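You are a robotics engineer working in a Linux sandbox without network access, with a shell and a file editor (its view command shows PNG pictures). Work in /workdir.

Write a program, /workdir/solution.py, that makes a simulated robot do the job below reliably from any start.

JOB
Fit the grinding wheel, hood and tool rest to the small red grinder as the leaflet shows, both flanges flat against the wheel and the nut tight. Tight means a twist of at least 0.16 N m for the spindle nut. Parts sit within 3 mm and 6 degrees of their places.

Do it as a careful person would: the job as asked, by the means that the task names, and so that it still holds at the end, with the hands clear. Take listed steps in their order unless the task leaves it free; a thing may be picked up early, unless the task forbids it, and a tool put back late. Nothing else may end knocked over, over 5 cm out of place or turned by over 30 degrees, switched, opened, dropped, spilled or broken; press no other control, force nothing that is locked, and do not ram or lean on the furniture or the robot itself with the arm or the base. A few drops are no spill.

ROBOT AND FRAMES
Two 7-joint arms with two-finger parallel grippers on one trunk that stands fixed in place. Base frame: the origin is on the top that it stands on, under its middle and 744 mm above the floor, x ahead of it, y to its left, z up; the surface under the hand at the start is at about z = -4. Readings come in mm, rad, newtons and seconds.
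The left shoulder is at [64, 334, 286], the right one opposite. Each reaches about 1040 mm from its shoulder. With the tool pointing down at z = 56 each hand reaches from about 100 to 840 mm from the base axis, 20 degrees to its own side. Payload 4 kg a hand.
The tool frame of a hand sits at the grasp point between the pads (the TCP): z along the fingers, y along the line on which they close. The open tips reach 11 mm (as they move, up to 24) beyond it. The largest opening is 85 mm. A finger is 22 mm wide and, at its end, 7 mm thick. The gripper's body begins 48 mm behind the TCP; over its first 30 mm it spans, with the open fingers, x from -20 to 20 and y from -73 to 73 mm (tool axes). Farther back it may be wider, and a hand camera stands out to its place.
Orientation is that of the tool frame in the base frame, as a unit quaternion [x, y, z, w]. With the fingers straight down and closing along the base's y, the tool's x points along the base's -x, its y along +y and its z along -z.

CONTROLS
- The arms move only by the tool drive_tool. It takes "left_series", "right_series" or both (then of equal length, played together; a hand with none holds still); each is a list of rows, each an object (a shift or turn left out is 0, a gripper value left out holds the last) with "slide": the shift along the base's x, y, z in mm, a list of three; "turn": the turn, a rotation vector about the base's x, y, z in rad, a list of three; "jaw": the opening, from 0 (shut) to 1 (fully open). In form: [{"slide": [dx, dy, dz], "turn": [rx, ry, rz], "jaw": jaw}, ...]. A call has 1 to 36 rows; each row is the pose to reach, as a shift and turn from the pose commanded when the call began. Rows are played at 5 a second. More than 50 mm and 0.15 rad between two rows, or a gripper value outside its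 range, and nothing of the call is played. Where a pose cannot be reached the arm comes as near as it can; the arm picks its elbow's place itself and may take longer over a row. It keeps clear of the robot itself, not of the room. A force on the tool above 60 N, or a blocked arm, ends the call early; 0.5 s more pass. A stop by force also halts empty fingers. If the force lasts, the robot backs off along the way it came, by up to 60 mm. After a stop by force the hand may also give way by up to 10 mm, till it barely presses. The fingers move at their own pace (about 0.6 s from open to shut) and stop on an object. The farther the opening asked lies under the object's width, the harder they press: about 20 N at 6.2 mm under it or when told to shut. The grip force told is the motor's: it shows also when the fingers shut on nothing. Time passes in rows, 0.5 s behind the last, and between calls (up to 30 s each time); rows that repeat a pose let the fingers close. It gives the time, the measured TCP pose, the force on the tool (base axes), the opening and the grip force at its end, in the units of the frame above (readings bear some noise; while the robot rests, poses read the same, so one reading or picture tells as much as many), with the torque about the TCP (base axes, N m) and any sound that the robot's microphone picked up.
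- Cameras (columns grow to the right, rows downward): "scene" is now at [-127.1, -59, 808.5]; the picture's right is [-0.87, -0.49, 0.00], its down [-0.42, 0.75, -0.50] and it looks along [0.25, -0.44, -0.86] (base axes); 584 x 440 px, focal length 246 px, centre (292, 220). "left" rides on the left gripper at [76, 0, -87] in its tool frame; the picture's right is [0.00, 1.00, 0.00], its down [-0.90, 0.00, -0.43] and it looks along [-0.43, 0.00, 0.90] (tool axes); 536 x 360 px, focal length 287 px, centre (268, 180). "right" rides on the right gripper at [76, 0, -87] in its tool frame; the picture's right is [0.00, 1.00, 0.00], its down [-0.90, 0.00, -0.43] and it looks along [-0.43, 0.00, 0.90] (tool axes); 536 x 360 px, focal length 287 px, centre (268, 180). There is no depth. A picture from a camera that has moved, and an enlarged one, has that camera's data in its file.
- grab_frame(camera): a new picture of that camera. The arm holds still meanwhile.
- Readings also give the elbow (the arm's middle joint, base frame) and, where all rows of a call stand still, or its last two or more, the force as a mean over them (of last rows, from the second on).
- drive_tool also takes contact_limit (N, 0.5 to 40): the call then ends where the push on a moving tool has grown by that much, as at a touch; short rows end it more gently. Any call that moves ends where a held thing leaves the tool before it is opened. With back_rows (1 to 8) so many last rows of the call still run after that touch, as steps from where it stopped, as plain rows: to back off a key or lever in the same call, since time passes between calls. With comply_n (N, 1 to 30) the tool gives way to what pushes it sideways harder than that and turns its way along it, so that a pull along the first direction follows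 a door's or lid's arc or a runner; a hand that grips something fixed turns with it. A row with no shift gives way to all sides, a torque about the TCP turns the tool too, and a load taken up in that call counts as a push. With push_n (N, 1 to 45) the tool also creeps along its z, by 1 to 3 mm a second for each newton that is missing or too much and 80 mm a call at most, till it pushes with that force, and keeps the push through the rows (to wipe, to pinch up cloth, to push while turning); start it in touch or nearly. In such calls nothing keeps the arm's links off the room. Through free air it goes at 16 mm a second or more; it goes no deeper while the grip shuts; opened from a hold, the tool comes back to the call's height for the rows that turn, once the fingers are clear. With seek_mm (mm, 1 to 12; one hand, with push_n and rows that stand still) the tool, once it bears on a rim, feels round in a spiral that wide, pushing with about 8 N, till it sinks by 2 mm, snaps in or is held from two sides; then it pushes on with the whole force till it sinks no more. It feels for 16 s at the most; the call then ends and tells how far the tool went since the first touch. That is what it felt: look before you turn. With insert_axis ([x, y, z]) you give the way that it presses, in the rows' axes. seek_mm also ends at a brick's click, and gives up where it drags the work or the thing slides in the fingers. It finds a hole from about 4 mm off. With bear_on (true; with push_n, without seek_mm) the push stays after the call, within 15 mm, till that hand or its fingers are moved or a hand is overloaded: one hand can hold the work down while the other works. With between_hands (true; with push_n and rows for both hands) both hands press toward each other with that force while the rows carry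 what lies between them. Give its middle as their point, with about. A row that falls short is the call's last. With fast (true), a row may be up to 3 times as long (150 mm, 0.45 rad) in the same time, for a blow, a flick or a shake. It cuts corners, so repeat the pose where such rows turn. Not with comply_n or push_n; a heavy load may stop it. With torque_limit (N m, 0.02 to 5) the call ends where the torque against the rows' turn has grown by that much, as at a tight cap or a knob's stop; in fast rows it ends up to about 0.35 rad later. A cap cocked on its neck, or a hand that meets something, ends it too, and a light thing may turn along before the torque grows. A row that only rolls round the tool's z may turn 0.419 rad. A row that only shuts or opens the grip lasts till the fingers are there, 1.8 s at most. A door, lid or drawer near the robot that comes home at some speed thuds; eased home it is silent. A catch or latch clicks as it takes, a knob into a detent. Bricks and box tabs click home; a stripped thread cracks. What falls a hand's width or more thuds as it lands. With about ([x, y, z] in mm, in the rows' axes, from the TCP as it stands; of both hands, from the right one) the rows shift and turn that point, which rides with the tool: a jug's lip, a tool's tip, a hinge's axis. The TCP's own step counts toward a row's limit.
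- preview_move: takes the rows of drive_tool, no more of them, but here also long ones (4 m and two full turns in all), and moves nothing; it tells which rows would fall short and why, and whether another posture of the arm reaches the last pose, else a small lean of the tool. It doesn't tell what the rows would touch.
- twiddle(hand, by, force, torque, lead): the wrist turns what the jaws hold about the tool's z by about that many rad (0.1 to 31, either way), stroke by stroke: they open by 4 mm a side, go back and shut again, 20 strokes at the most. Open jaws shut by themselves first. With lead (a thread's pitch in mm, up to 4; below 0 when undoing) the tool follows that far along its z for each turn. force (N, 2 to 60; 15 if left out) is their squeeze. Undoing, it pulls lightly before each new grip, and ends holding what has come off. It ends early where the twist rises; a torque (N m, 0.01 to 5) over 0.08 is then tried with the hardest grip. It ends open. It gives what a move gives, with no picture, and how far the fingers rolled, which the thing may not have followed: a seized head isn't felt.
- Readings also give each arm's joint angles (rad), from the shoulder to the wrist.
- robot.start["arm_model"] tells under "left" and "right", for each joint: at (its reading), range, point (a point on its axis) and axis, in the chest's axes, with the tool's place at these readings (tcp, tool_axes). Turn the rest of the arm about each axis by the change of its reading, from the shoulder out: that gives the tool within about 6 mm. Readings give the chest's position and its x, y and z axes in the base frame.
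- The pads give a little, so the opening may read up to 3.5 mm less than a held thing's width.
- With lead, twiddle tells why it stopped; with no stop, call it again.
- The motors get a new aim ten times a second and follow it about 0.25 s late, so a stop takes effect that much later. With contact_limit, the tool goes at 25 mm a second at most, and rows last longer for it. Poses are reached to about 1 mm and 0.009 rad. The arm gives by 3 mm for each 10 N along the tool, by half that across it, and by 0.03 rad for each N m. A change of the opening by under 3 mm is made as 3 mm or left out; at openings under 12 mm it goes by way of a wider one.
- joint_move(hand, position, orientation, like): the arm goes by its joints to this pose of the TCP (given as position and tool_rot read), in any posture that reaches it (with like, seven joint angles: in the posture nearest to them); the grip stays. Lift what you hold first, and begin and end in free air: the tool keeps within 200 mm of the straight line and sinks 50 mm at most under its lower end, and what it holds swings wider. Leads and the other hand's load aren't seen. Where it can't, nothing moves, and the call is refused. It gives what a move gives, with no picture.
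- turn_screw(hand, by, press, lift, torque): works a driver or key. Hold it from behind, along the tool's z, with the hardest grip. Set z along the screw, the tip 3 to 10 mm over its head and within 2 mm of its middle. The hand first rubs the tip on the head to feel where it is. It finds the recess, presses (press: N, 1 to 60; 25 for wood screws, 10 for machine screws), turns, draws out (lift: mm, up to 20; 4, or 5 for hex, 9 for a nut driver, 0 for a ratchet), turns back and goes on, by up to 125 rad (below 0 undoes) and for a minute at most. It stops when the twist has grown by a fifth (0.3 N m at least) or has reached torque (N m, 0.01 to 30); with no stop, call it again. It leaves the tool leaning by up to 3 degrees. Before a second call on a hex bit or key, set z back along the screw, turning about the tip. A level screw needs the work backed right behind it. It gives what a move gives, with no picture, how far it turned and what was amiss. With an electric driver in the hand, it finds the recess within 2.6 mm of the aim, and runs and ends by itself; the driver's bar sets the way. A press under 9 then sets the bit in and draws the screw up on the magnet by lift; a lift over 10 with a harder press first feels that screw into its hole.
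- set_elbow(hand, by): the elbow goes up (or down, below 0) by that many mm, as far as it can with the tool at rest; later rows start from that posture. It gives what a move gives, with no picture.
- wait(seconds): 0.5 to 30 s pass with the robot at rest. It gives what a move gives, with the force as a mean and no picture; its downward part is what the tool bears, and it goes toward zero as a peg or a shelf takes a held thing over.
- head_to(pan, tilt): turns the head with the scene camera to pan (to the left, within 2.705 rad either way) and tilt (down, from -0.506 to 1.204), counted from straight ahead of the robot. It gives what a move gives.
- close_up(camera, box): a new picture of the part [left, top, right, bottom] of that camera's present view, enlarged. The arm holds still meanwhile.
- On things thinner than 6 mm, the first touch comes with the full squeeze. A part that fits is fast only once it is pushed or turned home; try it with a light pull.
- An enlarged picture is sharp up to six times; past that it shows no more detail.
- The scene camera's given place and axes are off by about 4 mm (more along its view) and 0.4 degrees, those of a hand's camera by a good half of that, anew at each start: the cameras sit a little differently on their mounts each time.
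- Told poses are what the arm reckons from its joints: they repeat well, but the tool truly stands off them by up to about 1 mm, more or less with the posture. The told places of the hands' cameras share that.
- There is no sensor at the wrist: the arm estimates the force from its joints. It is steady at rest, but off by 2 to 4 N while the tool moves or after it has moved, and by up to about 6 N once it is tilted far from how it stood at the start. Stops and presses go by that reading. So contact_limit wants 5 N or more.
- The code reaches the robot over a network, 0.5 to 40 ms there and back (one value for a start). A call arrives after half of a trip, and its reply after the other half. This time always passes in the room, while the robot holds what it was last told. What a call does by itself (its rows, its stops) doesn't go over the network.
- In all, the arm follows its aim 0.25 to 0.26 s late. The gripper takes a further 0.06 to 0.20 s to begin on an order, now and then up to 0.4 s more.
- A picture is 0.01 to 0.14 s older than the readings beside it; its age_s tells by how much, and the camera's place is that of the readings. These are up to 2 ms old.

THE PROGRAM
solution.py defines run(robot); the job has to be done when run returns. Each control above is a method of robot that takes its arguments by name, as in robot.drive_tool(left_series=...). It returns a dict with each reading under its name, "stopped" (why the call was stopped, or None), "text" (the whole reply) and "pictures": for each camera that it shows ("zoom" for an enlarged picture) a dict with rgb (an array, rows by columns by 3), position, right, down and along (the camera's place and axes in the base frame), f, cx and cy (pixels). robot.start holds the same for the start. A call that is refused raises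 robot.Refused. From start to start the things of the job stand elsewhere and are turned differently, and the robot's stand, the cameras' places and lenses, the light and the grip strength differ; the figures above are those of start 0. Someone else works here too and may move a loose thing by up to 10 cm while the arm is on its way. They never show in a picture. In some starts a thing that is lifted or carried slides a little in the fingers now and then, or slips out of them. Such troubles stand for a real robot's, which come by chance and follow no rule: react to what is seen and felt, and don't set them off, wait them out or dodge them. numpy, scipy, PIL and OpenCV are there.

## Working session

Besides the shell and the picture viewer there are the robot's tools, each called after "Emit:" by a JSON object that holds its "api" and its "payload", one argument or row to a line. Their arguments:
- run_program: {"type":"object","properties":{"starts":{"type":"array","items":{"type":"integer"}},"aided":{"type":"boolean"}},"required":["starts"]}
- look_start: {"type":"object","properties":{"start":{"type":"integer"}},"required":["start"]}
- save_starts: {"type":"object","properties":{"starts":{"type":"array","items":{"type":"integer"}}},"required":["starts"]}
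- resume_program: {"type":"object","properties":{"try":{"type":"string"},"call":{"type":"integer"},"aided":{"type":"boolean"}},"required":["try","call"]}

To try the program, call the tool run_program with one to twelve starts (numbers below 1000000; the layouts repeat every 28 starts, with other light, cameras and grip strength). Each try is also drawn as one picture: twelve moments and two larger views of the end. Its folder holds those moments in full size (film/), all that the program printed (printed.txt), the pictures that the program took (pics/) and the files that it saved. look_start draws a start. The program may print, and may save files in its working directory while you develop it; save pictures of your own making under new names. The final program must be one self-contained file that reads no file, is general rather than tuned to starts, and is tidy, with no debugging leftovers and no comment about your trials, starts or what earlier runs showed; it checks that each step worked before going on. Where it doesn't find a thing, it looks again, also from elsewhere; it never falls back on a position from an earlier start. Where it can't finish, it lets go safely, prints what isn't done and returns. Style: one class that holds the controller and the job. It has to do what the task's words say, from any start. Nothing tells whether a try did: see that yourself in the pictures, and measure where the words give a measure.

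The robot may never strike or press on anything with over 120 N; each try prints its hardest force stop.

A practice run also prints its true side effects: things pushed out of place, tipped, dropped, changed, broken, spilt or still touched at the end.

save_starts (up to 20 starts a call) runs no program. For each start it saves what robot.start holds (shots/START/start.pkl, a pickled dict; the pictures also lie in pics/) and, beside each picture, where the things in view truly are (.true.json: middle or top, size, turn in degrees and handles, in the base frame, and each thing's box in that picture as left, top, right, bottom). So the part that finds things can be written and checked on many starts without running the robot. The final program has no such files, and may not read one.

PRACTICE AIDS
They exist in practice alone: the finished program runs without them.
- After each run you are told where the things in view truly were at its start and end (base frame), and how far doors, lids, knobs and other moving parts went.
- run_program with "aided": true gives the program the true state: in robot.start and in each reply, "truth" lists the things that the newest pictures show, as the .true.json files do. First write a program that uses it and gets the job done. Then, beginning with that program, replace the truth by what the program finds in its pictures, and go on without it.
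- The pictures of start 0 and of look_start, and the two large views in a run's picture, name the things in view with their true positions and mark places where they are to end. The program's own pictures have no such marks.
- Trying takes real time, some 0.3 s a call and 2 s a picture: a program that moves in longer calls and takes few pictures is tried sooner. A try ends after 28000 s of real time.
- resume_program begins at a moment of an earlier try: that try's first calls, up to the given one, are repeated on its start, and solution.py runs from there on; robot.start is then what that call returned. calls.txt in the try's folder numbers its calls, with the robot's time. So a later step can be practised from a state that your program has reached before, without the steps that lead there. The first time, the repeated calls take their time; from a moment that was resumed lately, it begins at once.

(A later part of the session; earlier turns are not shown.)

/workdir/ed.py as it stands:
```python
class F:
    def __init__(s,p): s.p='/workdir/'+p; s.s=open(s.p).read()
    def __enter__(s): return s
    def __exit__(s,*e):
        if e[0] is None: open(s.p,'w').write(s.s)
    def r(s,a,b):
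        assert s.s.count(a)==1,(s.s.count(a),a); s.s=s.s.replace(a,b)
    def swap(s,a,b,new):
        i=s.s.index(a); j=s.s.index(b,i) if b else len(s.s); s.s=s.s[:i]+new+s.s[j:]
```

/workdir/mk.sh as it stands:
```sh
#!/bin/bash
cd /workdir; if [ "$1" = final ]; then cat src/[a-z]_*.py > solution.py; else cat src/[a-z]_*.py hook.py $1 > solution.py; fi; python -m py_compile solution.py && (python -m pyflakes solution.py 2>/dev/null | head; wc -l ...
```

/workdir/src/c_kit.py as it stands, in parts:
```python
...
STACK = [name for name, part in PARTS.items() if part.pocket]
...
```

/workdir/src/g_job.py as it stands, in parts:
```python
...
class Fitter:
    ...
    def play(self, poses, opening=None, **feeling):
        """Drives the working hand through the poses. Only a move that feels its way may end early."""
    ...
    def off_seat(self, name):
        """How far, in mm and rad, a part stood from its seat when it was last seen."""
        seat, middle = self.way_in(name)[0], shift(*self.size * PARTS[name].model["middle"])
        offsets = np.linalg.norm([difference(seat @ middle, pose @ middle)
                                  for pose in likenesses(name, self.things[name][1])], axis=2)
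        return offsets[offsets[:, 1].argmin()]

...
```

```bash
cd /workdir && cp -r src old/src_ctx7 && python - <<'E'
from ed import F
with F('src/g_job.py') as f:
    f.r('''        """A ring may stand farther out as long as the outer flange is still to push it home."""
        distance, angle = self.off_seat(name)
        return distance < (11 if name in STACK[:-2] else 4.5) and angle < 0.105
''','''        """A ring may stand out as long as the outer flange is still to push it home; the hood has play."""
        distance, angle = self.off_seat(name)
        return distance < (11 if name in STACK[:-2] else 6 if name == "hood" else 4.5) and angle < 0.105
''')
E
awk 'length>120' src/*.py; ./mk.sh final; cat src/a_geom.py src/b_shape.py src/c_kit.py
```

```text
1694 solution.py
"""Fits the grinding wheel, the hood and the tool rest to the small grinder.

Things are found by laying edge models of them over the hand cameras' pictures.
Lengths are in mm and angles in rad. A pose is a 4 x 4 matrix; that of a part of
the kit also carries the kit's size, which is measured on the grinder.
"""
import collections
import contextlib
import functools
import itertools

import cv2
import numpy as np
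from scipy.spatial.transform import Rotation

X, Y, Z = np.eye(3)
COMPASS = np.array([(np.cos(angle), np.sin(angle), 0) for angle in np.arange(16) * np.pi / 8])
HANDS = ("right", "left")


# ---------------------------------------------------------------- poses

def unit(v):
    return v / np.maximum(np.linalg.norm(v, axis=-1, keepdims=True), 1e-12)


def wrap(angle):
    return (angle + np.pi) % (2 * np.pi) - np.pi


def circle(middle, radius):
    return middle + radius * COMPASS


def pose_of(place=(0, 0, 0), axes=np.eye(3)):
    pose = np.eye(4)
    pose[:3, :3], pose[:3, 3] = axes, place
    return pose


def shift(x=0.0, y=0.0, z=0.0):
    return pose_of((x, y, z))


def turn(vector):
    return pose_of(axes=cv2.Rodrigues(np.array(vector, float))[0])


def turn_about(point, vector):
    return shift(*point) @ turn(vector) @ shift(*-point)


def sized(size):
    return pose_of(axes=size * np.eye(3))


def rigid(pose):
    """The pose without its size."""
    return pose_of(pose[:3, 3], unit(pose[:3, :3].T).T)


def carry(pose, points):
    return np.asarray(points, float) @ pose[:3, :3].T + pose[:3, 3]


def inverse(pose):
    return np.linalg.inv(pose)


def heading(pose):
    return np.arctan2(pose[1, 0], pose[0, 0])


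def upright(pose):
    return rigid(pose)[2, 2] > 0.98


def difference(start, goal):
    """The shift and the rotation vector, in base axes, that lead from one pose to another."""
    spin = rigid(goal)[:3, :3] @ rigid(start)[:3, :3].T
    return goal[:3, 3] - start[:3, 3], Rotation.from_matrix(spin).as_rotvec()


def nudged(pose, slide, spin=(0, 0, 0)):
    """The pose shifted, and turned about its own origin, in base axes."""
    return pose_of(pose[:3, 3] + slide, turn(spin)[:3, :3] @ pose[:3, :3])


ALONE, DOWN, ABOUT_FACE = np.eye(4), turn(np.pi * X), turn(np.pi * Z)


# ---------------------------------------------------------------- edge models
# A model is made of pieces: "edge" rows are points with their tangents, "flank" rows lie on
# a surface round the x axis, "paint" rows are points whose colour differs from the bench's by
# one of the tints, a "solid" is a convex body that hides things and stands in the way, and
# "corner" rows bound the solids.

TINTS = {"red": (3.3, -3.3, 0), "green": (-3.3, 3.3, 0), "grey": (-4, 0, 4), "yellow": (0, 4, -4),
         "pale": (0.8, 0.8, 0.8)}
HUES = {"red": (0.65, 0.06), "green": (-0.1, 0.8), "grey": (0.03, 0), "yellow": (0.55, 0.28), "pale": (0.05, 0)}
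COATS = [*TINTS, "printed"]


def line(start, end, step):
    start, end = np.array(start, float), np.array(end, float)
    count = max(1, int(np.linalg.norm(end - start) / step + 0.43))
    points = start + np.outer((np.arange(count) + 0.5) / count, end - start)
    return [("edge", np.hstack([points, np.tile(unit(end - start), (count, 1))]))]


def loop(corners, step):
    return [piece for a, b in zip(corners, corners[1:] + corners[:1]) for piece in line(a, b, step)]


def oblong(x, y, z, half_x, half_y, step):
    return loop([(x + i * half_x, y + j * half_y, z) for i, j in ((1, 1), (-1, 1), (-1, -1), (1, -1))], step)


def paint(coat, *coordinates):
    return [("paint", np.array(list(itertools.product(*coordinates, [COATS.index(coat)])), float))]


def ring(x, radius, step, span=(0, 2 * np.pi)):
    count = max(8, int(radius * (span[1] - span[0]) / step))
    angle = span[0] + (np.arange(count) + 0.5) / count * (span[1] - span[0])
    cos, sin, zero = np.cos(angle), np.sin(angle), np.zeros(count)
    return [("edge", np.stack([zero + x, radius * cos, radius * sin, zero, -sin, cos], 1))]


def block(low, high):
    planes = np.column_stack([np.vstack([-np.eye(3), np.eye(3)]), np.r_[np.negative(low), high]])
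    return [("solid", planes), ("corner", np.array([low, high]))]


def box(low, high, step):
    pieces = block(low, high)
    for corner in itertools.product((0, 1), repeat=3):
        for axis in np.flatnonzero(np.array(corner) == 0):
            start = np.where(corner, high, low).astype(float)
            pieces += line(start, start + np.eye(3)[axis] * (high[axis] - low[axis]), step)
    return pieces


def drum(x0, r0, x1, r1):
    angle = np.arange(24) * np.pi / 12
    slope, radius = (r1 - r0) / (x1 - x0), max(r0, r1)
    sides = np.stack([np.full(24, -slope), np.cos(angle), np.sin(angle),
                      np.full(24, r0 - slope * x0 - 0.009 * radius)], 1) / np.hypot(1, slope)
    return [("solid", np.vstack([sides, [-1, 0, 0, -x0], [1, 0, 0, x1]])),
            ("corner", np.array([(x0, -radius, -radius), (x1, radius, radius)]))]


def cone(x0, r0, x1, r1, step):
    count = max(1, int(np.hypot(x1 - x0, r1 - r0) / step + 0.43))
    rows = [(x0 + t * (x1 - x0), r0 + t * (r1 - r0), (r1 - r0) / (x1 - x0), side)
            for t in (np.arange(count) + 0.5) / count for side in (-1, 1)]
    return [("flank", np.array(rows))] + drum(x0, r0, x1, r1)


def disc(x0, x1, radius, step):
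    return cone(x0, radius, x1, radius, step) + ring(x0, radius, step) + ring(x1, radius, step)


def model_of(pieces):
    def rows(kind, width):
        return np.vstack([np.zeros((0, width))] + [data for name, data in pieces if name == kind])
    corners = np.vstack([rows("corner", 3), rows("edge", 6)[:, :3]])
    return {"edge": rows("edge", 6), "flank": rows("flank", 4), "paint": rows("paint", 4),
            "solid": [data for name, data in pieces if name == "solid"],
            "middle": (corners.min(0) + corners.max(0)) / 2, "half": np.ptp(corners, axis=0) / 2}


def gaps(model, pose, points, enough=np.inf):
    """How far points in the base frame are, at least, from the model's solids; roughly where it is enough."""
    local, size = carry(inverse(pose), points), np.linalg.norm(pose[:3, 0])
    apart = functools.reduce(np.maximum, np.moveaxis(np.abs(local - model["middle"]) - model["half"], -1, 0))
    near = apart * size < enough
    local = local[near].T
    apart[near] = np.maximum(apart[near], np.min([(planes[:, :3] @ local - planes[:, 3:]).max(0)
                                                  for planes in model["solid"]], 0))
    return apart * size


def hidden(model, points, eye):
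    """Which points the model's solids hide from the eye, all in the model's frame."""
    covered = np.zeros(len(points), bool)
    for planes in model["solid"]:
        out = points @ planes[:, :3].T - planes[:, 3] + 0.05
        rate = (eye - points) @ planes[:, :3].T
        cross = -out / np.where(np.abs(rate) < 1e-9, 1e-9, rate)
        enter = np.where(rate <= -1e-9, cross, 0).max(1).clip(0)
        covered |= enter < np.where(rate > -1e-9, cross, 1).min(1).clip(None, 1)
    return covered


def outline(model, eye):
    """Points and tangents of the edges that the eye sees, in the model's frame."""
    x, radius, slope, side = model["flank"].T
    cos = (radius + slope * (eye[0] - x)) / max(np.hypot(eye[1], eye[2]), 1e-6)
    angle = np.arctan2(eye[2], eye[1]) + side * np.arccos(cos.clip(-1, 1))
    flank = np.stack([x, radius * np.cos(angle), radius * np.sin(angle),
                      np.ones_like(x), slope * np.cos(angle), slope * np.sin(angle)], 1)
    rows = np.vstack([model["edge"], flank[np.abs(cos) < 0.98]])
    rows = rows[~hidden(model, rows[:, :3], eye)]
    return rows[:, :3], rows[:, 3:]


# ---------------------------------------------------------------- the kit, at its nominal size
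# The grinder's frame has its origin in the spindle's shoulder, x out along the spindle and z up.
# Every part's frame lies parallel to it once the part is fitted.

SPINDLE_HEIGHT, SPINDLE_RADIUS, THREAD_START, SPINDLE_END = 100.0, 6.35, 64.5, 67.3
SOCKET_X, SOCKET_Y, SOCKET_TOP, PEG_DEPTH, PLATE_TOP, BOARD = 32.0, 82.5, -31.5, 23.0, -93.0, 9.0
WORKPLACE = [(SOCKET_X, -SOCKET_Y, -30), (SOCKET_X, SOCKET_Y, -30), (40, 0, 7)]


def grinder_model():
    pieces = cone(0, SPINDLE_RADIUS, 48, SPINDLE_RADIUS, 2) + ring(48, SPINDLE_RADIUS, 1.5)
    pieces += drum(48, SPINDLE_RADIUS, THREAD_START, SPINDLE_RADIUS)
    pieces += cone(THREAD_START, 5, SPINDLE_END, 5, 1) + ring(SPINDLE_END, 5, 1) + disc(-12, 0, 9.5, 2)
    pieces += cone(-26, 22.1, -12, 19.05, 2) + ring(-12, 19.05, 3) + ring(-26, 22.1, 3)
    pieces += cone(-39.5, 46, -26, 22.1, 5) + drum(-48, 50.2, -39.5, 46)
    pieces += cone(-190, 50.2, -48, 50.2, 6) + drum(-208, 45, -190, 50.2)
    pieces += block((-170, -39, PLATE_TOP), (-60, 39, -30)) + block((-28, -8, 22), (-12, 8, 40))
    for y in (-SOCKET_Y, SOCKET_Y):
        pieces += box((SOCKET_X - 11, y - 11, PLATE_TOP), (SOCKET_X + 11, y + 11, SOCKET_TOP), 3)
        pieces += oblong(SOCKET_X, y, SOCKET_TOP, 7.7, 7.7, 2)
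    pieces += oblong(-75.75, 0, PLATE_TOP, 135.25, 94.8, 6)
    pieces += block((-211, -94.8, -SPINDLE_HEIGHT), (59.5, 94.8, PLATE_TOP))
    pieces += paint("red", (-180, -140, -100, -55), (-30, 30), [0]) + paint("red", [-20], [0], [0])
    return model_of(pieces + paint("grey", (10, 50), (-55, 0, 55), [PLATE_TOP]))


def bored(pieces, faces, bore):
    return model_of(pieces + ring(faces[0], bore, 1.2) + ring(faces[1], bore, 1.2))


def flange_model(hub_side):
    pieces = disc(-2.5, 2.5, 24, 2) + disc(*sorted((2.5 * hub_side, 7.5 * hub_side)), 12.1, 1.5)
    return bored(pieces + paint("yellow", [0], (-12, 12), (-12, 12)), (-2.5 * hub_side, 7.5 * hub_side), 7.3)


def hood_model():
    span = (0.012, 2.176)
    pieces = ring(-16, 74, 3, span) + ring(16, 74, 3, span) + ring(-16, 56.8, 3, span)
    for angle in span:
        out = np.array([0, np.cos(angle), np.sin(angle)])
        pieces += line(74 * out - 16 * X, 74 * out + 16 * X, 2) + line(74 * out - 16 * X, 57 * out - 16 * X, 3)
    cuts = np.linspace(*span, 17)
    for start, end in zip(cuts, cuts[1:]):
        out = np.array([0, np.cos((start + end) / 2), np.sin((start + end) / 2)])
        pieces += paint("red", [0], [73 * out[1]], [73 * out[2]])
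        for inner, x in ((71, 16), (57.1, -14)):
            pieces.append(("solid", np.array([
                [*out, 73.75], [*-out, -inner], [-1, 0, 0, 16], [1, 0, 0, x],
                [0, np.sin(start), -np.cos(start), 0.04], [0, -np.sin(end), np.cos(end), 0.04]])))
    return model_of(pieces + box((-6, SOCKET_Y - 6, -54.5), (6, SOCKET_Y + 6, 13), 3))


def rest_model():
    profile = [(-16, -10), (16, -10), (16, 0), (-13.2, 0), (-13.2, 4.8), (-16, 4.8)]
    pieces = block((-24, -16, -10), (24, 16, 0)) + block((-24, -16, 0), (24, -13.2, 4.8))
    for x in (-24, 24):
        pieces += loop([(x, *corner) for corner in profile], 2)
    for corner in profile:
        pieces += line((-24, *corner), (24, *corner), 2)
    return model_of(pieces + box((-6, -5.5, -53), (6, 6.5, -9), 2) + paint("grey", (-17, 0, 17), (-9, 9), [-5]))


def leaflet_model():
    pieces = loop([(-210, -96, 2), (210, -96, 2), (210, 51, 265), (-210, 51, 265)], 12)
    for rise in np.linspace(0.1, 0.8, 5):
        pieces += paint("printed", np.linspace(-170, 170, 5), [147 * rise - 96], [265 * rise])
        pieces += paint("pale", (-203, 203), [147 * rise - 96], [265 * rise])
    (_, planes), corners = block((-210, -96, 0), (210, 96, 265))
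    return model_of(pieces + [("solid", np.vstack([planes, [0, -0.873, 0.488, 84.7]])), corners])


GRINDER = grinder_model()
COLLAR = bored(disc(-6.75, 6.75, 11.5, 1.2) + paint("grey", [0], (-6, 6), (-6, 6)), (-6.75, 6.75), 7.3)
BUSH = bored(disc(-7, 7, 9.8, 1.2) + ring(-7.8, 9, 1.2) + ring(7.8, 9, 1.2) + drum(-7.8, 9, 7.8, 9)
             + paint("green", [0], (-5, 5), (-5, 5)), (-7.8, 7.8), 7.3)
NUT = bored(cone(-5.5, 16.8, 5.5, 16.8, 1.5) + ring(-5.5, 16.7, 4) + ring(5.5, 16.7, 4)
            + drum(-6.5, 15.8, 6.5, 15.8) + ring(-6.5, 15.8, 1.5) + ring(6.5, 15.8, 1.5)
            + paint("grey", [0], (-8, 8), (-8, 8)), (-6.5, 6.5), 6.25)
WHEEL = bored(cone(-8, 62.3, 8, 62.3, 1.2) + ring(-8, 62.3, 4) + ring(8, 62.3, 4)
              + paint("pale", [0], (-37, 37), (-37, 37)), (-8, 8), 10.5)
HOLDER = model_of(box((-75, -40, 0), (75, 40, BOARD), 4) + box((-61, -11, BOARD), (-39, 11, 34), 3)
                  + box((39, -11, BOARD), (61, 11, 34), 3))
LEAFLET = leaflet_model()

# A part: its model, where it sits on the grinder, how wide it is between the fingers, and for those
# that go on the spindle their radius, their faces and their pocket (middle, half length, half width, top).
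Part = collections.namedtuple("Part", "model seat width radius faces pocket", defaults=[None] * 3)
PARTS = {
    "collar": Part(COLLAR, (6.75, 0, 0), 23, 11.5, (-6.75, 6.75), (-124.3, 11.3, 14, 13.8)),
    "inner flange": Part(flange_model(-1), (21, 0, 0), 48, 24, (-7.5, 2.5), (-79.9, 7, 24, 19)),
    "bush": Part(BUSH, (31.3, 0, 0), 19.6, 9.8, (-7.8, 7.8), (-35, 12.1, 12.6, 13.1)),
    "wheel": Part(WHEEL, (31.5, 0, 0), 16, 62.5, (-8, 8), (115.5, 12.5, 53, 32)),
    "outer flange": Part(flange_model(1), (42.5, 0, 0), 48, 24, (-2.5, 7.5), (15.2, 7, 24, 19)),
    "nut": Part(NUT, (57, 0, 0), 34, 17, (-6.5, 6.5), (60.5, 11.1, 18.1, 15.7)),
    "hood": Part(hood_model(), (SOCKET_X, 0, 0), 32),
    "tool rest": Part(rest_model(), (SOCKET_X, -SOCKET_Y - 0.5, -1.5), 48),
}
STACK = [name for name, part in PARTS.items() if part.pocket]


def rack_model():
    pieces = box((-150, -55, 0), (150, 55, BOARD), 8)
    pieces += paint("yellow", np.linspace(-135, 135, 6), (-42, 42), [BOARD])
    for x, half_x, half_y, top in (PARTS[name].pocket for name in STACK):
        pieces += oblong(x, 0, top, half_x, half_y, 6) + block((x - half_x, -half_y, 0), (x + half_x, half_y, top))
    return model_of(pieces)


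def in_rack(name):
    return shift(PARTS[name].pocket[0], 0, BOARD + PARTS[name].radius)


RACK = rack_model()
```

```bash
cd /workdir && cat src/d_vision.py; cat hook.py; cat sm.sh
```

```text
# ---------------------------------------------------------------- pictures

def view_of(picture, mount=np.eye(4), screens=()):
    """A picture with its camera's pose. Screens are (model, pose) pairs that hide things in it."""
    axes = np.column_stack([picture["right"], picture["down"], picture["along"]])
    camera = pose_of(picture["position"], Rotation.from_matrix(axes).as_matrix())
    rgb = np.asarray(picture["rgb"], np.float32)
    return {"camera": camera @ mount, "f": picture["f"], "centre": np.array([picture["cx"], picture["cy"]]),
            "rgb": rgb, "tone": np.log(cv2.GaussianBlur(rgb, (0, 0), 0.6) + 0.5 * rgb.mean() + 1),
            "screens": list(screens)}


def to_pixels(view, local):
    return view["centre"] + view["f"] * local[..., :2] / np.maximum(local[..., 2:], 1.0)


def project(view, points):
    return to_pixels(view, carry(inverse(view["camera"]), points))


def on_level(view, pixels, z):
    """Where the rays through pixels meet the level plane at z."""
    flat = (np.asarray(pixels, float) - view["centre"]) / view["f"]
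    rays = np.concatenate([flat, np.ones_like(flat[..., :1])], -1) @ view["camera"][:3, :3].T
    eye = view["camera"][:3, 3]
    return eye + rays * (z - eye[2]) / np.minimum(rays[..., 2:], -1e-3)


def in_sight(view, points, skip=None):
    pixels = project(view, points)
    seen = ((pixels > 2) & (pixels < np.array(view["rgb"].shape[1::-1]) - 2)).all(-1)
    for model, pose in view["screens"]:
        if model is not skip:
            back = inverse(pose)
            seen[seen] = ~hidden(model, carry(back, points[seen]), carry(back, view["camera"][:3, 3]))
    return seen


def seen_edges(view, model, pose):
    points, tangents = outline(model, carry(inverse(pose), view["camera"][:3, 3]))
    seen = in_sight(view, carry(pose, points), skip=model)
    return points[seen], tangents[seen]


def sample(image, pixels):
    """Bilinear samples at a two-dimensional array of pixel places."""
    grid = np.asarray(pixels, np.float32) - 0.5
    return cv2.remap(image, grid[..., 0], grid[..., 1], cv2.INTER_LINEAR, borderMode=cv2.BORDER_REPLICATE)


def probe(view, model, pose, reach):
    """The picture's edges that lie within reach of each seen edge point, across it."""
    points, tangents = seen_edges(view, model, pose)
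    if len(points) < 3:
        return None
    local = inverse(view["camera"]) @ pose
    pixels = to_pixels(view, carry(local, points))
    along = unit(to_pixels(view, carry(local, points + 0.1 * tangents)) - pixels)
    normals = np.stack([-along[:, 1], along[:, 0]], 1)
    zoom = view["f"] / np.median(carry(local, points)[:, 2])
    half = int(np.clip(reach * zoom, 2, 60)) + 3
    steps = np.arange(-half, half + 1.0)
    across = pixels[:, None] + steps[:, None] * normals[:, None]
    strips = [np.mean([sample(view["tone"], across + (k + j) * along[:, None]) for j in (-0.5, 0.5)], 0)
              for k in (-2, 0, 2)]
    slopes = np.array([strip[:, 2:] - strip[:, :-2] for strip in strips])
    mean = slopes.mean(0)
    strength = np.sqrt(np.maximum((mean ** 2).sum(-1) - 1.5 * slopes.var(0).sum(-1), 0))
    before, middle, after = strength[:, :-2], strength[:, 1:-1], strength[:, 2:]
    peak = (middle > before) & (middle >= after)
    offsets = steps[2:-2] + peak * 0.5 * (before - after) / np.minimum(before - 2 * middle + after, -1e-9)
    halo = cv2.dilate(middle.astype(np.float32), np.ones((1, 7), np.uint8))
    weights = peak * middle ** 2 / (middle ** 2 + 0.07 ** 2) * (middle > 0.3 * halo)
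    return {"points": points, "pixels": pixels, "normals": normals,
            "offsets": offsets, "weights": weights, "zoom": zoom}


def fit(scene, spread, blurs):
    """Adjusts parameters till the edges of scene(parameters), a list of (view, model, pose), lie on
    the pictures' edges. The parameters start at 0 and are expected within about their spread; blurs
    are the distances over which edges attract, stage by stage. Returns the parameters and, for each
    entry of the scene, the numbers of edge points that are confirmed and that are in sight."""
    spread = np.asarray(spread, float)
    values = np.zeros(len(spread))

    def misses(trial):
        return [((project(view, carry(pose, found["points"])) - found["pixels"]) * found["normals"]).sum(1)
                for (view, _, pose), found in zip(scene(trial), probes) if found]

    for blur in blurs:
        probes = [probe(view, model, pose, 3 * blur) for view, model, pose in scene(values)]
        live = [found for found in probes if found]
        if not live:
            break
        rates = [np.stack(columns, 1) / 1e-3
                 for columns in zip(*(misses(values + 1e-3 * step) for step in np.diag(spread)))]
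        change = np.zeros(len(spread))
        for _ in range(8):
            matrix, pull = np.eye(len(spread)), -values / spread
            for found, rate in zip(live, rates):
                sigma = max(0.7, blur * found["zoom"])
                odds = found["weights"] * np.exp(-0.5 * ((found["offsets"] - (rate @ change)[:, None]) / sigma) ** 2)
                total = odds.sum(1) + 1e-9
                weight = total / (total + 0.15) / sigma ** 2
                matrix += rate.T @ (rate * weight[:, None])
                pull += rate.T @ (weight * (odds * found["offsets"]).sum(1) / total)
            change = np.linalg.solve(matrix, pull)
        values = values + change * spread
    return values, np.array([support(*entry) for entry in scene(values)])


def support(view, model, pose):
    """The numbers of edge points that the picture confirms, and that are in sight."""
    found = probe(view, model, pose, 0.5)
    if not found:
        return 0.0, 0
    near = np.abs(found["offsets"]) < max(1.0, 0.25 * found["zoom"])
    return (found["weights"] * near).max(1).sum(), len(near)


def share(counts):
    confirmed, in_view = np.reshape(counts, (-1, 2)).sum(0)
    return confirmed / (in_view + 5)


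def evidence(counts):
    """How much speaks for a pose: the more edges are in sight and confirmed, the more."""
    return np.sum(np.dot(counts, (1, -0.4)))


def resemblance(view, model, pose):
    """How well, from 0 to 1, a picture shows a part's contour all round, with its colour inside."""
    found = probe(view, model, pose, 1.5)
    if not found:
        return 0
    camera = inverse(pose) @ view["camera"]
    eye, aside = camera[:3, 3], found["normals"] @ camera[:3, :2].T
    inward = sum(side * hidden(model, 2 * (found["points"] + 0.8 * side * aside) - eye, eye) for side in (-1, 1))
    tones = sample(view["tone"], project(view, carry(pose, [found["points"] + 1.5 * inward[:, None] * aside])))[0]
    hues, own = tones @ [(1, -1), (0, 2), (-1, -1)], np.array(HUES[COATS[int(model["paint"][0, 3])]])
    expected = np.outer((hues @ own / (own @ own)).clip(1, 2.2), own)
    discolour = np.linalg.norm(hues - expected, axis=1) / (0.5 + 0.3 * np.linalg.norm(own))
    edged = (found["weights"] * (np.abs(found["offsets"]) < max(1.5, 0.8 * found["zoom"]))).max(1) > 0.3
    shown = (edged * np.exp(-discolour ** 4))[inward != 0]
    spots = np.linalg.svd(found["pixels"] - found["pixels"].mean(0), full_matrices=False)[0]
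    sectors = np.floor(np.arctan2(*((spots - spots.min(0)) / np.ptp(spots, axis=0) - 0.5)[inward != 0].T) * 8 / np.pi)
    return sum(shown[sectors == sector].mean() for sector in set(sectors)) / max(len(set(sectors)), 13)


def ranked(results):
    """Results that begin with their score, the best first."""
    return sorted(results, key=lambda result: -result[0])


def best_of(results):
    return ranked(results)[0]


def distinct(results, keep, apart=np.inf, unlike=0.6):
    """The best of some (score, pose) pairs, without those that lie near a better one and are turned like it."""
    best = []
    for score, pose in ranked(results):
        if len(best) < keep and all(np.linalg.norm(pose[:3, 3] - other[:3, 3]) > apart
                                    or np.linalg.norm(pose[:3, :3] - other[:3, :3]) > unlike for _, other in best):
            best.append((score, pose))
    return best


def refine(views, members, pose, spread, blurs, axes=np.eye(3)):
    """Fits the pose of a thing whose members are (model, pose) pairs. The spread is that of its shift and
    its turn along the axes, and of its size. Returns the share of its edges that is confirmed, and the pose."""
    def placed(values):
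        return nudged(pose, axes @ values[:3], axes @ values[3:6]) @ sized(1 + values[6])

    values, counts = fit(lambda trial: [(view, model, placed(trial) @ local)
                                        for view in views for model, local in members],
                         np.maximum(spread, 1e-7), blurs)
    return share(counts), placed(values)


def triangulate(views, model, pose, lean=0.1):
    """Fits a pose in two views whose rays may miss each other a little.
    Returns a score for it, the lesser resemblance, and the pose."""
    skew = unit(np.cross(*(pose[:3, 3] - view["camera"][:3, 3] for view in views)))

    def scene(trial):
        return [(view, model, nudged(pose, trial[:3] + miss * trial[6] * skew, trial[3:6]))
                for view, miss in zip(views, (1, 0))]

    values, counts = fit(scene, (5, 5, 10, lean, lean, 0.1, 1), np.geomspace(3, 0.25, 6))
    likeness = min(resemblance(*entry) for entry in scene(values))
    return evidence(counts) + 120 * likeness, likeness, scene(values)[1][2]


def cue_maps(view, slack, bench):
    """Maps of where edges of eight directions lie within slack pixels, followed by one for each tint."""
    tone = view["tone"]
    across, down = cv2.Sobel(tone, -1, 1, 0) / 4, cv2.Sobel(tone, -1, 0, 1) / 4
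    spot = cv2.getStructuringElement(cv2.MORPH_ELLIPSE, (2 * int(slack) + 1,) * 2)
    maps = []
    for cos, sin in ((np.cos(angle), np.sin(angle)) for angle in np.arange(8) * np.pi / 8):
        slope = (np.linalg.norm(across * cos + down * sin, axis=2)
                 - 1.5 * np.linalg.norm(down * cos - across * sin, axis=2)).clip(0)
        near = cv2.GaussianBlur(cv2.dilate(slope ** 2 / (slope ** 2 + 0.08 ** 2), spot), (0, 0), slack / 2)
        maps.append(near - 0.8 * cv2.blur(near, (int(12 * slack),) * 2))
    grid = np.stack(np.meshgrid(np.arange(4, tone.shape[1], 8), np.arange(4, tone.shape[0], 8)), -1)
    ground = on_level(view, grid, bench + 36)
    clear = in_sight(view, ground)
    close = clear & (np.linalg.norm((ground - view["camera"][:3, 3])[..., :2], axis=-1) < 600)
    ground_tone = np.median(tone[4::8, 4::8][close | ~close.any()], 0)
    maps += [cv2.GaussianBlur(((tone - ground_tone) @ tint).clip(0, 1), (0, 0), slack / 2) - 0.3
             for tint in TINTS.values()]
    corners = cv2.cornerMinEigenVal(tone.mean(2), int(5 * slack))
    maps.append((corners / 0.002).clip(0, 1) - 0.3)
    maps = np.array(maps, np.float32) * cv2.resize(clear.astype(np.float32), tone.shape[1::-1])
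    maps[:, [0, -1]] = 0
    return maps


def cues(view, members, pose, count=70):
    """Points of a thing in the base frame, each with the number of the map that should show it."""
    edges, paints = [], []
    for model, local in members:
        placed = pose @ local
        points, tangents = outline(model, carry(inverse(placed), view["camera"][:3, 3]))
        along = project(view, carry(placed, points + 0.1 * tangents)) - project(view, carry(placed, points))
        direction = np.round(np.arctan2(along[:, 0], -along[:, 1]) * 8 / np.pi) % 8
        edges.append(np.column_stack([carry(placed, points), direction]))
        paints.append(np.column_stack([carry(placed, model["paint"][:, :3]), model["paint"][:, 3] + 8]))
    edges = np.vstack(edges)
    return edges[np.linspace(0, len(edges) - 1, count).astype(int)], np.vstack(paints)


def search(view, members, stances, bench, slack, centre, radius, keep=5):
    """The likeliest poses of a thing that stands within radius of centre in one of the stances, which
    are its poses at x = y = 0. Slack is the search's grain in mm."""
    eye, height = view["camera"][:3, 3], view["rgb"].shape[0]
    zoom = view["f"] / np.linalg.norm(eye - (*centre[:2], bench))
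    slack = max(slack, 1.5 / zoom)
    maps = cue_maps(view, slack * zoom, bench)
    maps = maps.reshape(-1, maps.shape[2])
    back = inverse(view["camera"])
    tiles = int(np.ceil(4 * radius / (eye[2] - bench)))
    strips = np.array_split(np.arange(-radius, radius + 1, 1.2 * slack), tiles)
    found = []
    for xs, ys in itertools.product(strips, repeat=2):
        places = np.stack(np.meshgrid(xs + centre[0], ys + centre[1], [0.0]), -1).reshape(-1, 3)
        places = places[np.linalg.norm(places[:, :2] - centre[:2], axis=1) <= radius]
        places = places[in_sight(dict(view, screens=()), places + bench * Z)][:32000]
        if not len(places):
            continue
        middle = places.mean(0)
        offsets = ((places - middle) @ back[:3, :3].T).astype(np.float32)
        for stance in stances:
            edges, paints = cues(view, members, shift(*middle) @ stance)
            rows = np.vstack([edges, paints])
            weights = np.r_[np.full(len(edges), 1 / len(edges)), np.full(len(paints), 0.5 / len(paints))]
            x, y, z = offsets.T[:, :, None] + carry(back, rows[:, :3]).T[:, None].astype(np.float32)
            scale = np.float32(view["f"]) / np.maximum(z, 1)
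            across = x * scale + np.float32(view["centre"][0] - 0.5)
            down = (y * scale + np.float32(view["centre"][1] - 0.5)).clip(0, height - 1)
            scores = cv2.remap(maps, across, down + (height * rows[:, 3]).astype(np.float32),
                               cv2.INTER_NEAREST) @ weights.astype(np.float32)
            found.append((scores.max(), shift(*places[scores.argmax()]) @ stance))
    return distinct(found, keep, 4 * slack)


def bare_places(view, bench):
    """Places round which the view shows nothing but the bench, each with the radius that is free."""
    span = np.arange(-300, 301, 5)
    grid = np.stack(np.meshgrid(span, span, [0]), -1)[:, :, 0] + on_level(view, view["centre"], bench)
    seen, tone = in_sight(dict(view, screens=()), grid), sample(view["tone"], project(view, grid))
    light = tone.mean(-1)
    hue = tone - light[..., None]
    plain = (seen & (np.linalg.norm(hue - np.median(hue[seen], 0), axis=-1) < 0.09)
             & (np.abs(light - cv2.blur(light, (5, 5))) < 0.1) & (np.abs(light - np.median(light[seen])) < 0.4))
    free = 5 * cv2.distanceTransform(np.pad(plain, 1).astype(np.uint8), cv2.DIST_L2, 3)[1:-1:6, 1:-1:6]
    return np.column_stack([grid[::6, ::6][free > 45], free[free > 45]])




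# ---- dev hook
import pickle, time, traceback, sys, builtins
_max = builtins.max
np.set_printoptions(suppress=True, precision=1, linewidth=200)
_log = open('log.txt', 'w'); _F = {'n': 0, 'self': None, 'last': None}
def P(*a):
    builtins.print('%4d %5.0f' % (len(_F.get('rec', [])), _F['self'].state['time_s'] if _F['self'] else 0), *a, file=_log, flush=True)
def _ps(T): return '%s y%.1f t%.1f k%.3f' % (T[:3, 3], np.degrees(heading(T)), np.degrees(np.arccos(rigid(T)[2, 2].clip(-1, 1))), np.linalg.norm(T[:3, 0]))
def _overlay(view, items, k=1.0):
    im = np.ascontiguousarray((255 * (view['rgb'][:, :, ::-1] / 255.) ** .8).astype(np.uint8))
    for model, pose in items:
        f = probe(view, model, pose, .5)
        if not f: continue
        ok = (f['weights'] * (np.abs(f['offsets']) < max(1, .25 * f['zoom']))).max(1)
        for p, o in zip(f['pixels'], ok):
            cv2.circle(im, tuple(((p - .5) * 16).astype(int).tolist()), 14, (0, 255, 0) if o > .4 else (255, 0, 255), -1, cv2.LINE_AA, 4)
    return cv2.resize(im, (536, 360))
_fit = fit
def _ov(tag, S, extra=''):
    V = {}
    for v, m, p in S: V.setdefault(id(v['rgb']), (v, []))[1].append((m, p))
    _F['n'] += 1; counts = np.array([support(*e) for e in S])
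    cv2.imwrite('o%03d_%s.jpg' % (_F['n'], tag.replace(' ', '')), np.hstack([_overlay(*x) for x in list(V.values())[-2:]]))
    P('  fit', _F['n'], tag, 'share %.2f' % share(counts), int(counts[:, 1].sum()), _ps(S[0][2]), 'f%d' % S[-1][0]['f'], extra)
def fit(scene, spread, blurs):
    values, counts = _fit(scene, spread, blurs)
    fr = sys._getframe(1)
    while fr.f_code.co_name not in vars(Fitter): fr = fr.f_back
    if fr.f_code.co_name in ('spot', 'measure_grinder'): _ov(fr.f_code.co_name + '_' + str(fr.f_locals.get('name', '')), scene(values))
    return values, counts
_best_of = best_of
def best_of(results):
    r = _best_of(results); fr = sys._getframe(1); L = fr.f_locals; n = fr.f_code.co_name
    vs = {'sight': lambda: [L['zoom']], 'second_look': lambda: L['both'], 'measure_held': lambda: L['views'][1:]}.get(n)
    if vs:
        T = r[-1]; nm = L.get('name') or _F['self'].held.name
        _ov(n + '_' + nm, [(v, PARTS[nm].model, T) for v in vs()], 'min %.2f ' % r[1] + _cmp(0, nm, T) if n == 'second_look' else 'score %.2f' % r[0])
    return r
_search = search
def search(*a, **k):
    t = time.process_time(); r = _search(*a, **k); P('  search %.1fs' % (time.process_time() - t), ['%.2f' % s for s, _ in r[:5]]); return r
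_NAMES = {'collar': 'spacer collar', 'inner flange': 'wheel flange', 'outer flange': 'wheel flange', 'bush': 'reducing bush', 'wheel': 'grinding wheel', 'nut': 'spindle nut', 'hood': 'wheel hood', 'tool rest': 'tool rest', 'rack': 'wheel rack', 'leaflet': 'leaflet', 'holder': 'peg holder'}
_MID = {'inner flange': (-2.5, 0, 0), 'outer flange': (2.5, 0, 0), 'hood': (0, 23.3, 9.7), 'tool rest': (0, 0, -24.1), 'rack': (0, 0, 16), 'leaflet': (0, 0, 132.5), 'holder': (0, 0, 17)}
def _cmp(self, name, pose):
    key = 'leaflet' if 'leaflet' in name else name
    T = [t for t in _F.get('truth', []) if t['name'] == _NAMES.get(key)]
    if not T: return ''
    c = carry(pose, _MID.get(key, (0, 0, 0))); t = min(T, key=lambda t: np.linalg.norm(c - t['centre']))
    return 'ERR %s true %s yaw %s tilt %s' % (c - t['centre'], t['centre'], t['yaw'], t['tilt'])
def _wrap(name, after=None):
    f = getattr(Fitter, name, None)
    if f is None: return
    def g(self, *a, **k):
        _F['self'] = self
        try: r = f(self, *a, **k)
        except MISHAPS as e:
            if _F['last'] is not e: P('!!', name, e, traceback.format_exc() if isinstance(e, ValueError) else '')
            _F['last'] = e; raise
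        if after: after(self, r, *a, **k)
        return r
    setattr(Fitter, name, g)
def _call(self, r, control, **k):
    _F.setdefault('rec', []).append((control, k, {a: ({c: {x: y for x, y in p.items() if x != 'rgb'} for c, p in b.items()} if a == 'pictures' else b) for a, b in r.items()}))
    if r.get('truth'):
        names = {t['name'] for t in r['truth']}
        _F['truth'] = [t for t in _F.get('truth', []) if t['name'] not in names or t['name'] == 'leaflet' and t not in r['truth']] + r['truth']
    ex = [l for l in r['text'].split('\n') if not l.startswith(('left', 'right', 'chest', 'head', 'time'))]
    if ex and control in ('drive_tool', 'joint_move', 'wait'): P('  text', control, ex)
_wrap('call', _call)
_wrap('note', lambda s, r, name, pose: P('note', name, _ps(pose), _cmp(s, name, pose)))
_wrap('find_leaflets', lambda s, r: [P('note', n, _ps(p), _cmp(s, n, p)) for n, (_, p) in s.things.items() if 'leaflet' in n])
_wrap('by_joints', lambda s, r, g, j: P('  jm', s.hand, sys._getframe(2).f_code.co_name, g[:3, 3], j, s.reading('joint angles') * JOINT_SIGNS[s.hand]))
_wrap('travel', lambda s, r, c, *a, **k: P('  travel', s.hand, c[0][:3, 3], 'tilt %.2f' % np.arccos(-c[0][2, 2].clip(-1, 1)), s.reading('joint angles') * JOINT_SIGNS[s.hand], 'plan', s.posture(c)))
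_tilt = lambda T: np.degrees(np.arccos(-T[2, 2].clip(-1, 1)))
_wrap('plan', lambda s, r, n: P('PLAN', n, r.hand, 'final' if r.final else 'REGRASP ' + _ps(r.goal), 'w%.0f c%.1f' % r.grasp[1:], 'tips', carry(r.grasp.tool, (0, 0, tip_reach(r.grasp.width))), 'z', r.grasp.tool[:3, 2], 'x', r.grasp.tool[:3, 0], 'tilts %.0f %.0f' % (_tilt(r.start @ r.grasp.tool), _tilt(r.goal @ r.grasp.tool))))
_wrap('sight', lambda s, r, n, *a, **k: P('sight', n, _ps(r), _cmp(s, n, r)))
_wrap('close_look', lambda s, r, n, v, m: _ov('close_' + n, [(r[1], PARTS[n].model, r[2][0])], 'res %.2f ' % r[0] + _cmp(s, n, r[2][0])))
_wrap('inspect', lambda s, r, n: P('OFF', n, '%.1f %.3f' % tuple(s.off_seat(n)), (inverse(s.way_in(n)[0]) @ s.things[n][1])[:3, 3]))
_wrap('measure_held', lambda s, r: P('held', s.held[0], s.held[1][:3, 3], _cmp(s, s.held[0], s.tool() @ s.held[1]), 'G', _ps(s.things['grinder'][1])))
def _pushed(s, r, home, *a):
    R = s.at_grinder()[:3, :3]; P('push', r, difference(home, s.tool())[0] @ R, 'F', s.reading('contact_force') @ R, _cmp(s, s.held[0], s.tool() @ s.held[1]))
_wrap('push_home', _pushed); _wrap('ease_on_wheel', _pushed)
_wrap('feel_spindle', lambda s, r: P('feel %.1f' % r, s.reading('contact_force'), s.lag()[0]))
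_wrap('start_thread', lambda s, r, w: P('thread', r, '%.1f' % (s.lag()[0] @ w)))
_wrap('turn_nut', lambda s, r, st, p: _F.setdefault('tw', []).append('%d:%d' % (len(st) - 1, 100 * r)))
_wrap('tighten', lambda s, r: P('TWISTS', *_F.pop('tw')))
for _n in ('take', 'insert', 'find', 'locate', 'set_down', 'let_go', 'advance', 'measure_grinder', 'recover'): _wrap(_n)
def _pic(s, v, *a, **k):
    if _F.get('keep'): _F.setdefault('views', []).append((len(_F['rec']), {k: (cv2.imencode('.png', x.astype(np.uint8))[1] if k == 'rgb' else x) for k, x in v.items() if k != 'tone'}, _F.get('truth'), s.size, s.bench))
_wrap('picture', _pic)
_MODELS = dict({n: p.model for n, p in PARTS.items()}, G=GRINDER, R=RACK, H=HOLDER, B=BENCH, T=TRUNK, C=COLUMN)
def _save(self, tag):
    d = {k: v for k, v in vars(self).items() if k not in ('robot', 'state')}; d['held'] = d['held'] and tuple(d['held'])
    with open('state_%s.pkl' % tag.replace(' ', ''), 'wb') as f:
        p = pickle.Pickler(f); p.persistent_id = lambda o: next((n for n, m in _MODELS.items() if o is m), None); p.dump((len(_F['rec']), d))
def _load(f):
    u = pickle.Unpickler(f); u.persistent_load = _MODELS.get; return u.load()
def _case(name):
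    f = getattr(Fitter, name)
    def g(self, *a, **k):
        d = {k: (dict(v) if isinstance(v, dict) else v) for k, v in vars(self).items() if k not in ('robot', 'bare')}; d['held'] = d['held'] and tuple(d['held']); d['state'].pop('pictures', 0)
        _F.setdefault('cases', []).append((name, len(_F['rec']), d, a)); return f(self, *a, **k)
    setattr(Fitter, name, g)
for _n in ('measure_held', 'inspect', 'plan'): _case(_n)
_fp0 = Fitter.fit_part
def _fp1(self, name): _save(self, name); return _fp0(self, name)
Fitter.fit_part = _fp1
_run = run
def run(robot):
    t = time.process_time()
    try: _run(robot)
    except Exception:
        P(traceback.format_exc()); builtins.print(traceback.format_exc()[-100:])
    P('cpu %.0f' % (time.process_time() - t))
    if _F.get('cases'):
        with open('cases.pkl', 'wb') as f:
            p = pickle.Pickler(f); p.persistent_id = lambda o: next((n for n, m in _MODELS.items() if o is m), None); p.dump(_F['cases'])
    pickle.dump(({a: ({c: {x: y for x, y in p.items() if x != 'rgb'} for c, p in b.items()} if a == 'pictures' else b) for a, b in robot.start.items()}, _F.get('rec')), open('rec.pkl', 'wb'))
_F['keep'] = True
#!/bin/bash
# sm.sh RUN : one-line summaries
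for d in runs/$(printf %03d $1)_*; do echo -n "${d:9}: "; awk '/ OFF /{n=$4; if($5!~/^[0-9]/){v=$6;a=$7}else{v=$5;a=$6}; o[n]=v "/" int(a*57.3+.5)} / feel /{f=$4} /REGRASP/{r++} /!!/{t++} / cpu /{c=$4} END{printf "feel %s",f; for(k in o) printf " %s %s",substr(k,1,3),o[k]; print " regr",r+0,"tr",t+0,"cpu",c}' $d/log.txt; grep TWISTS $d/log.txt | awk '{printf "   n%d",NF-3; for(i=NF-9;i<=NF;i++) printf " %s",$i; print ""}'; done
```

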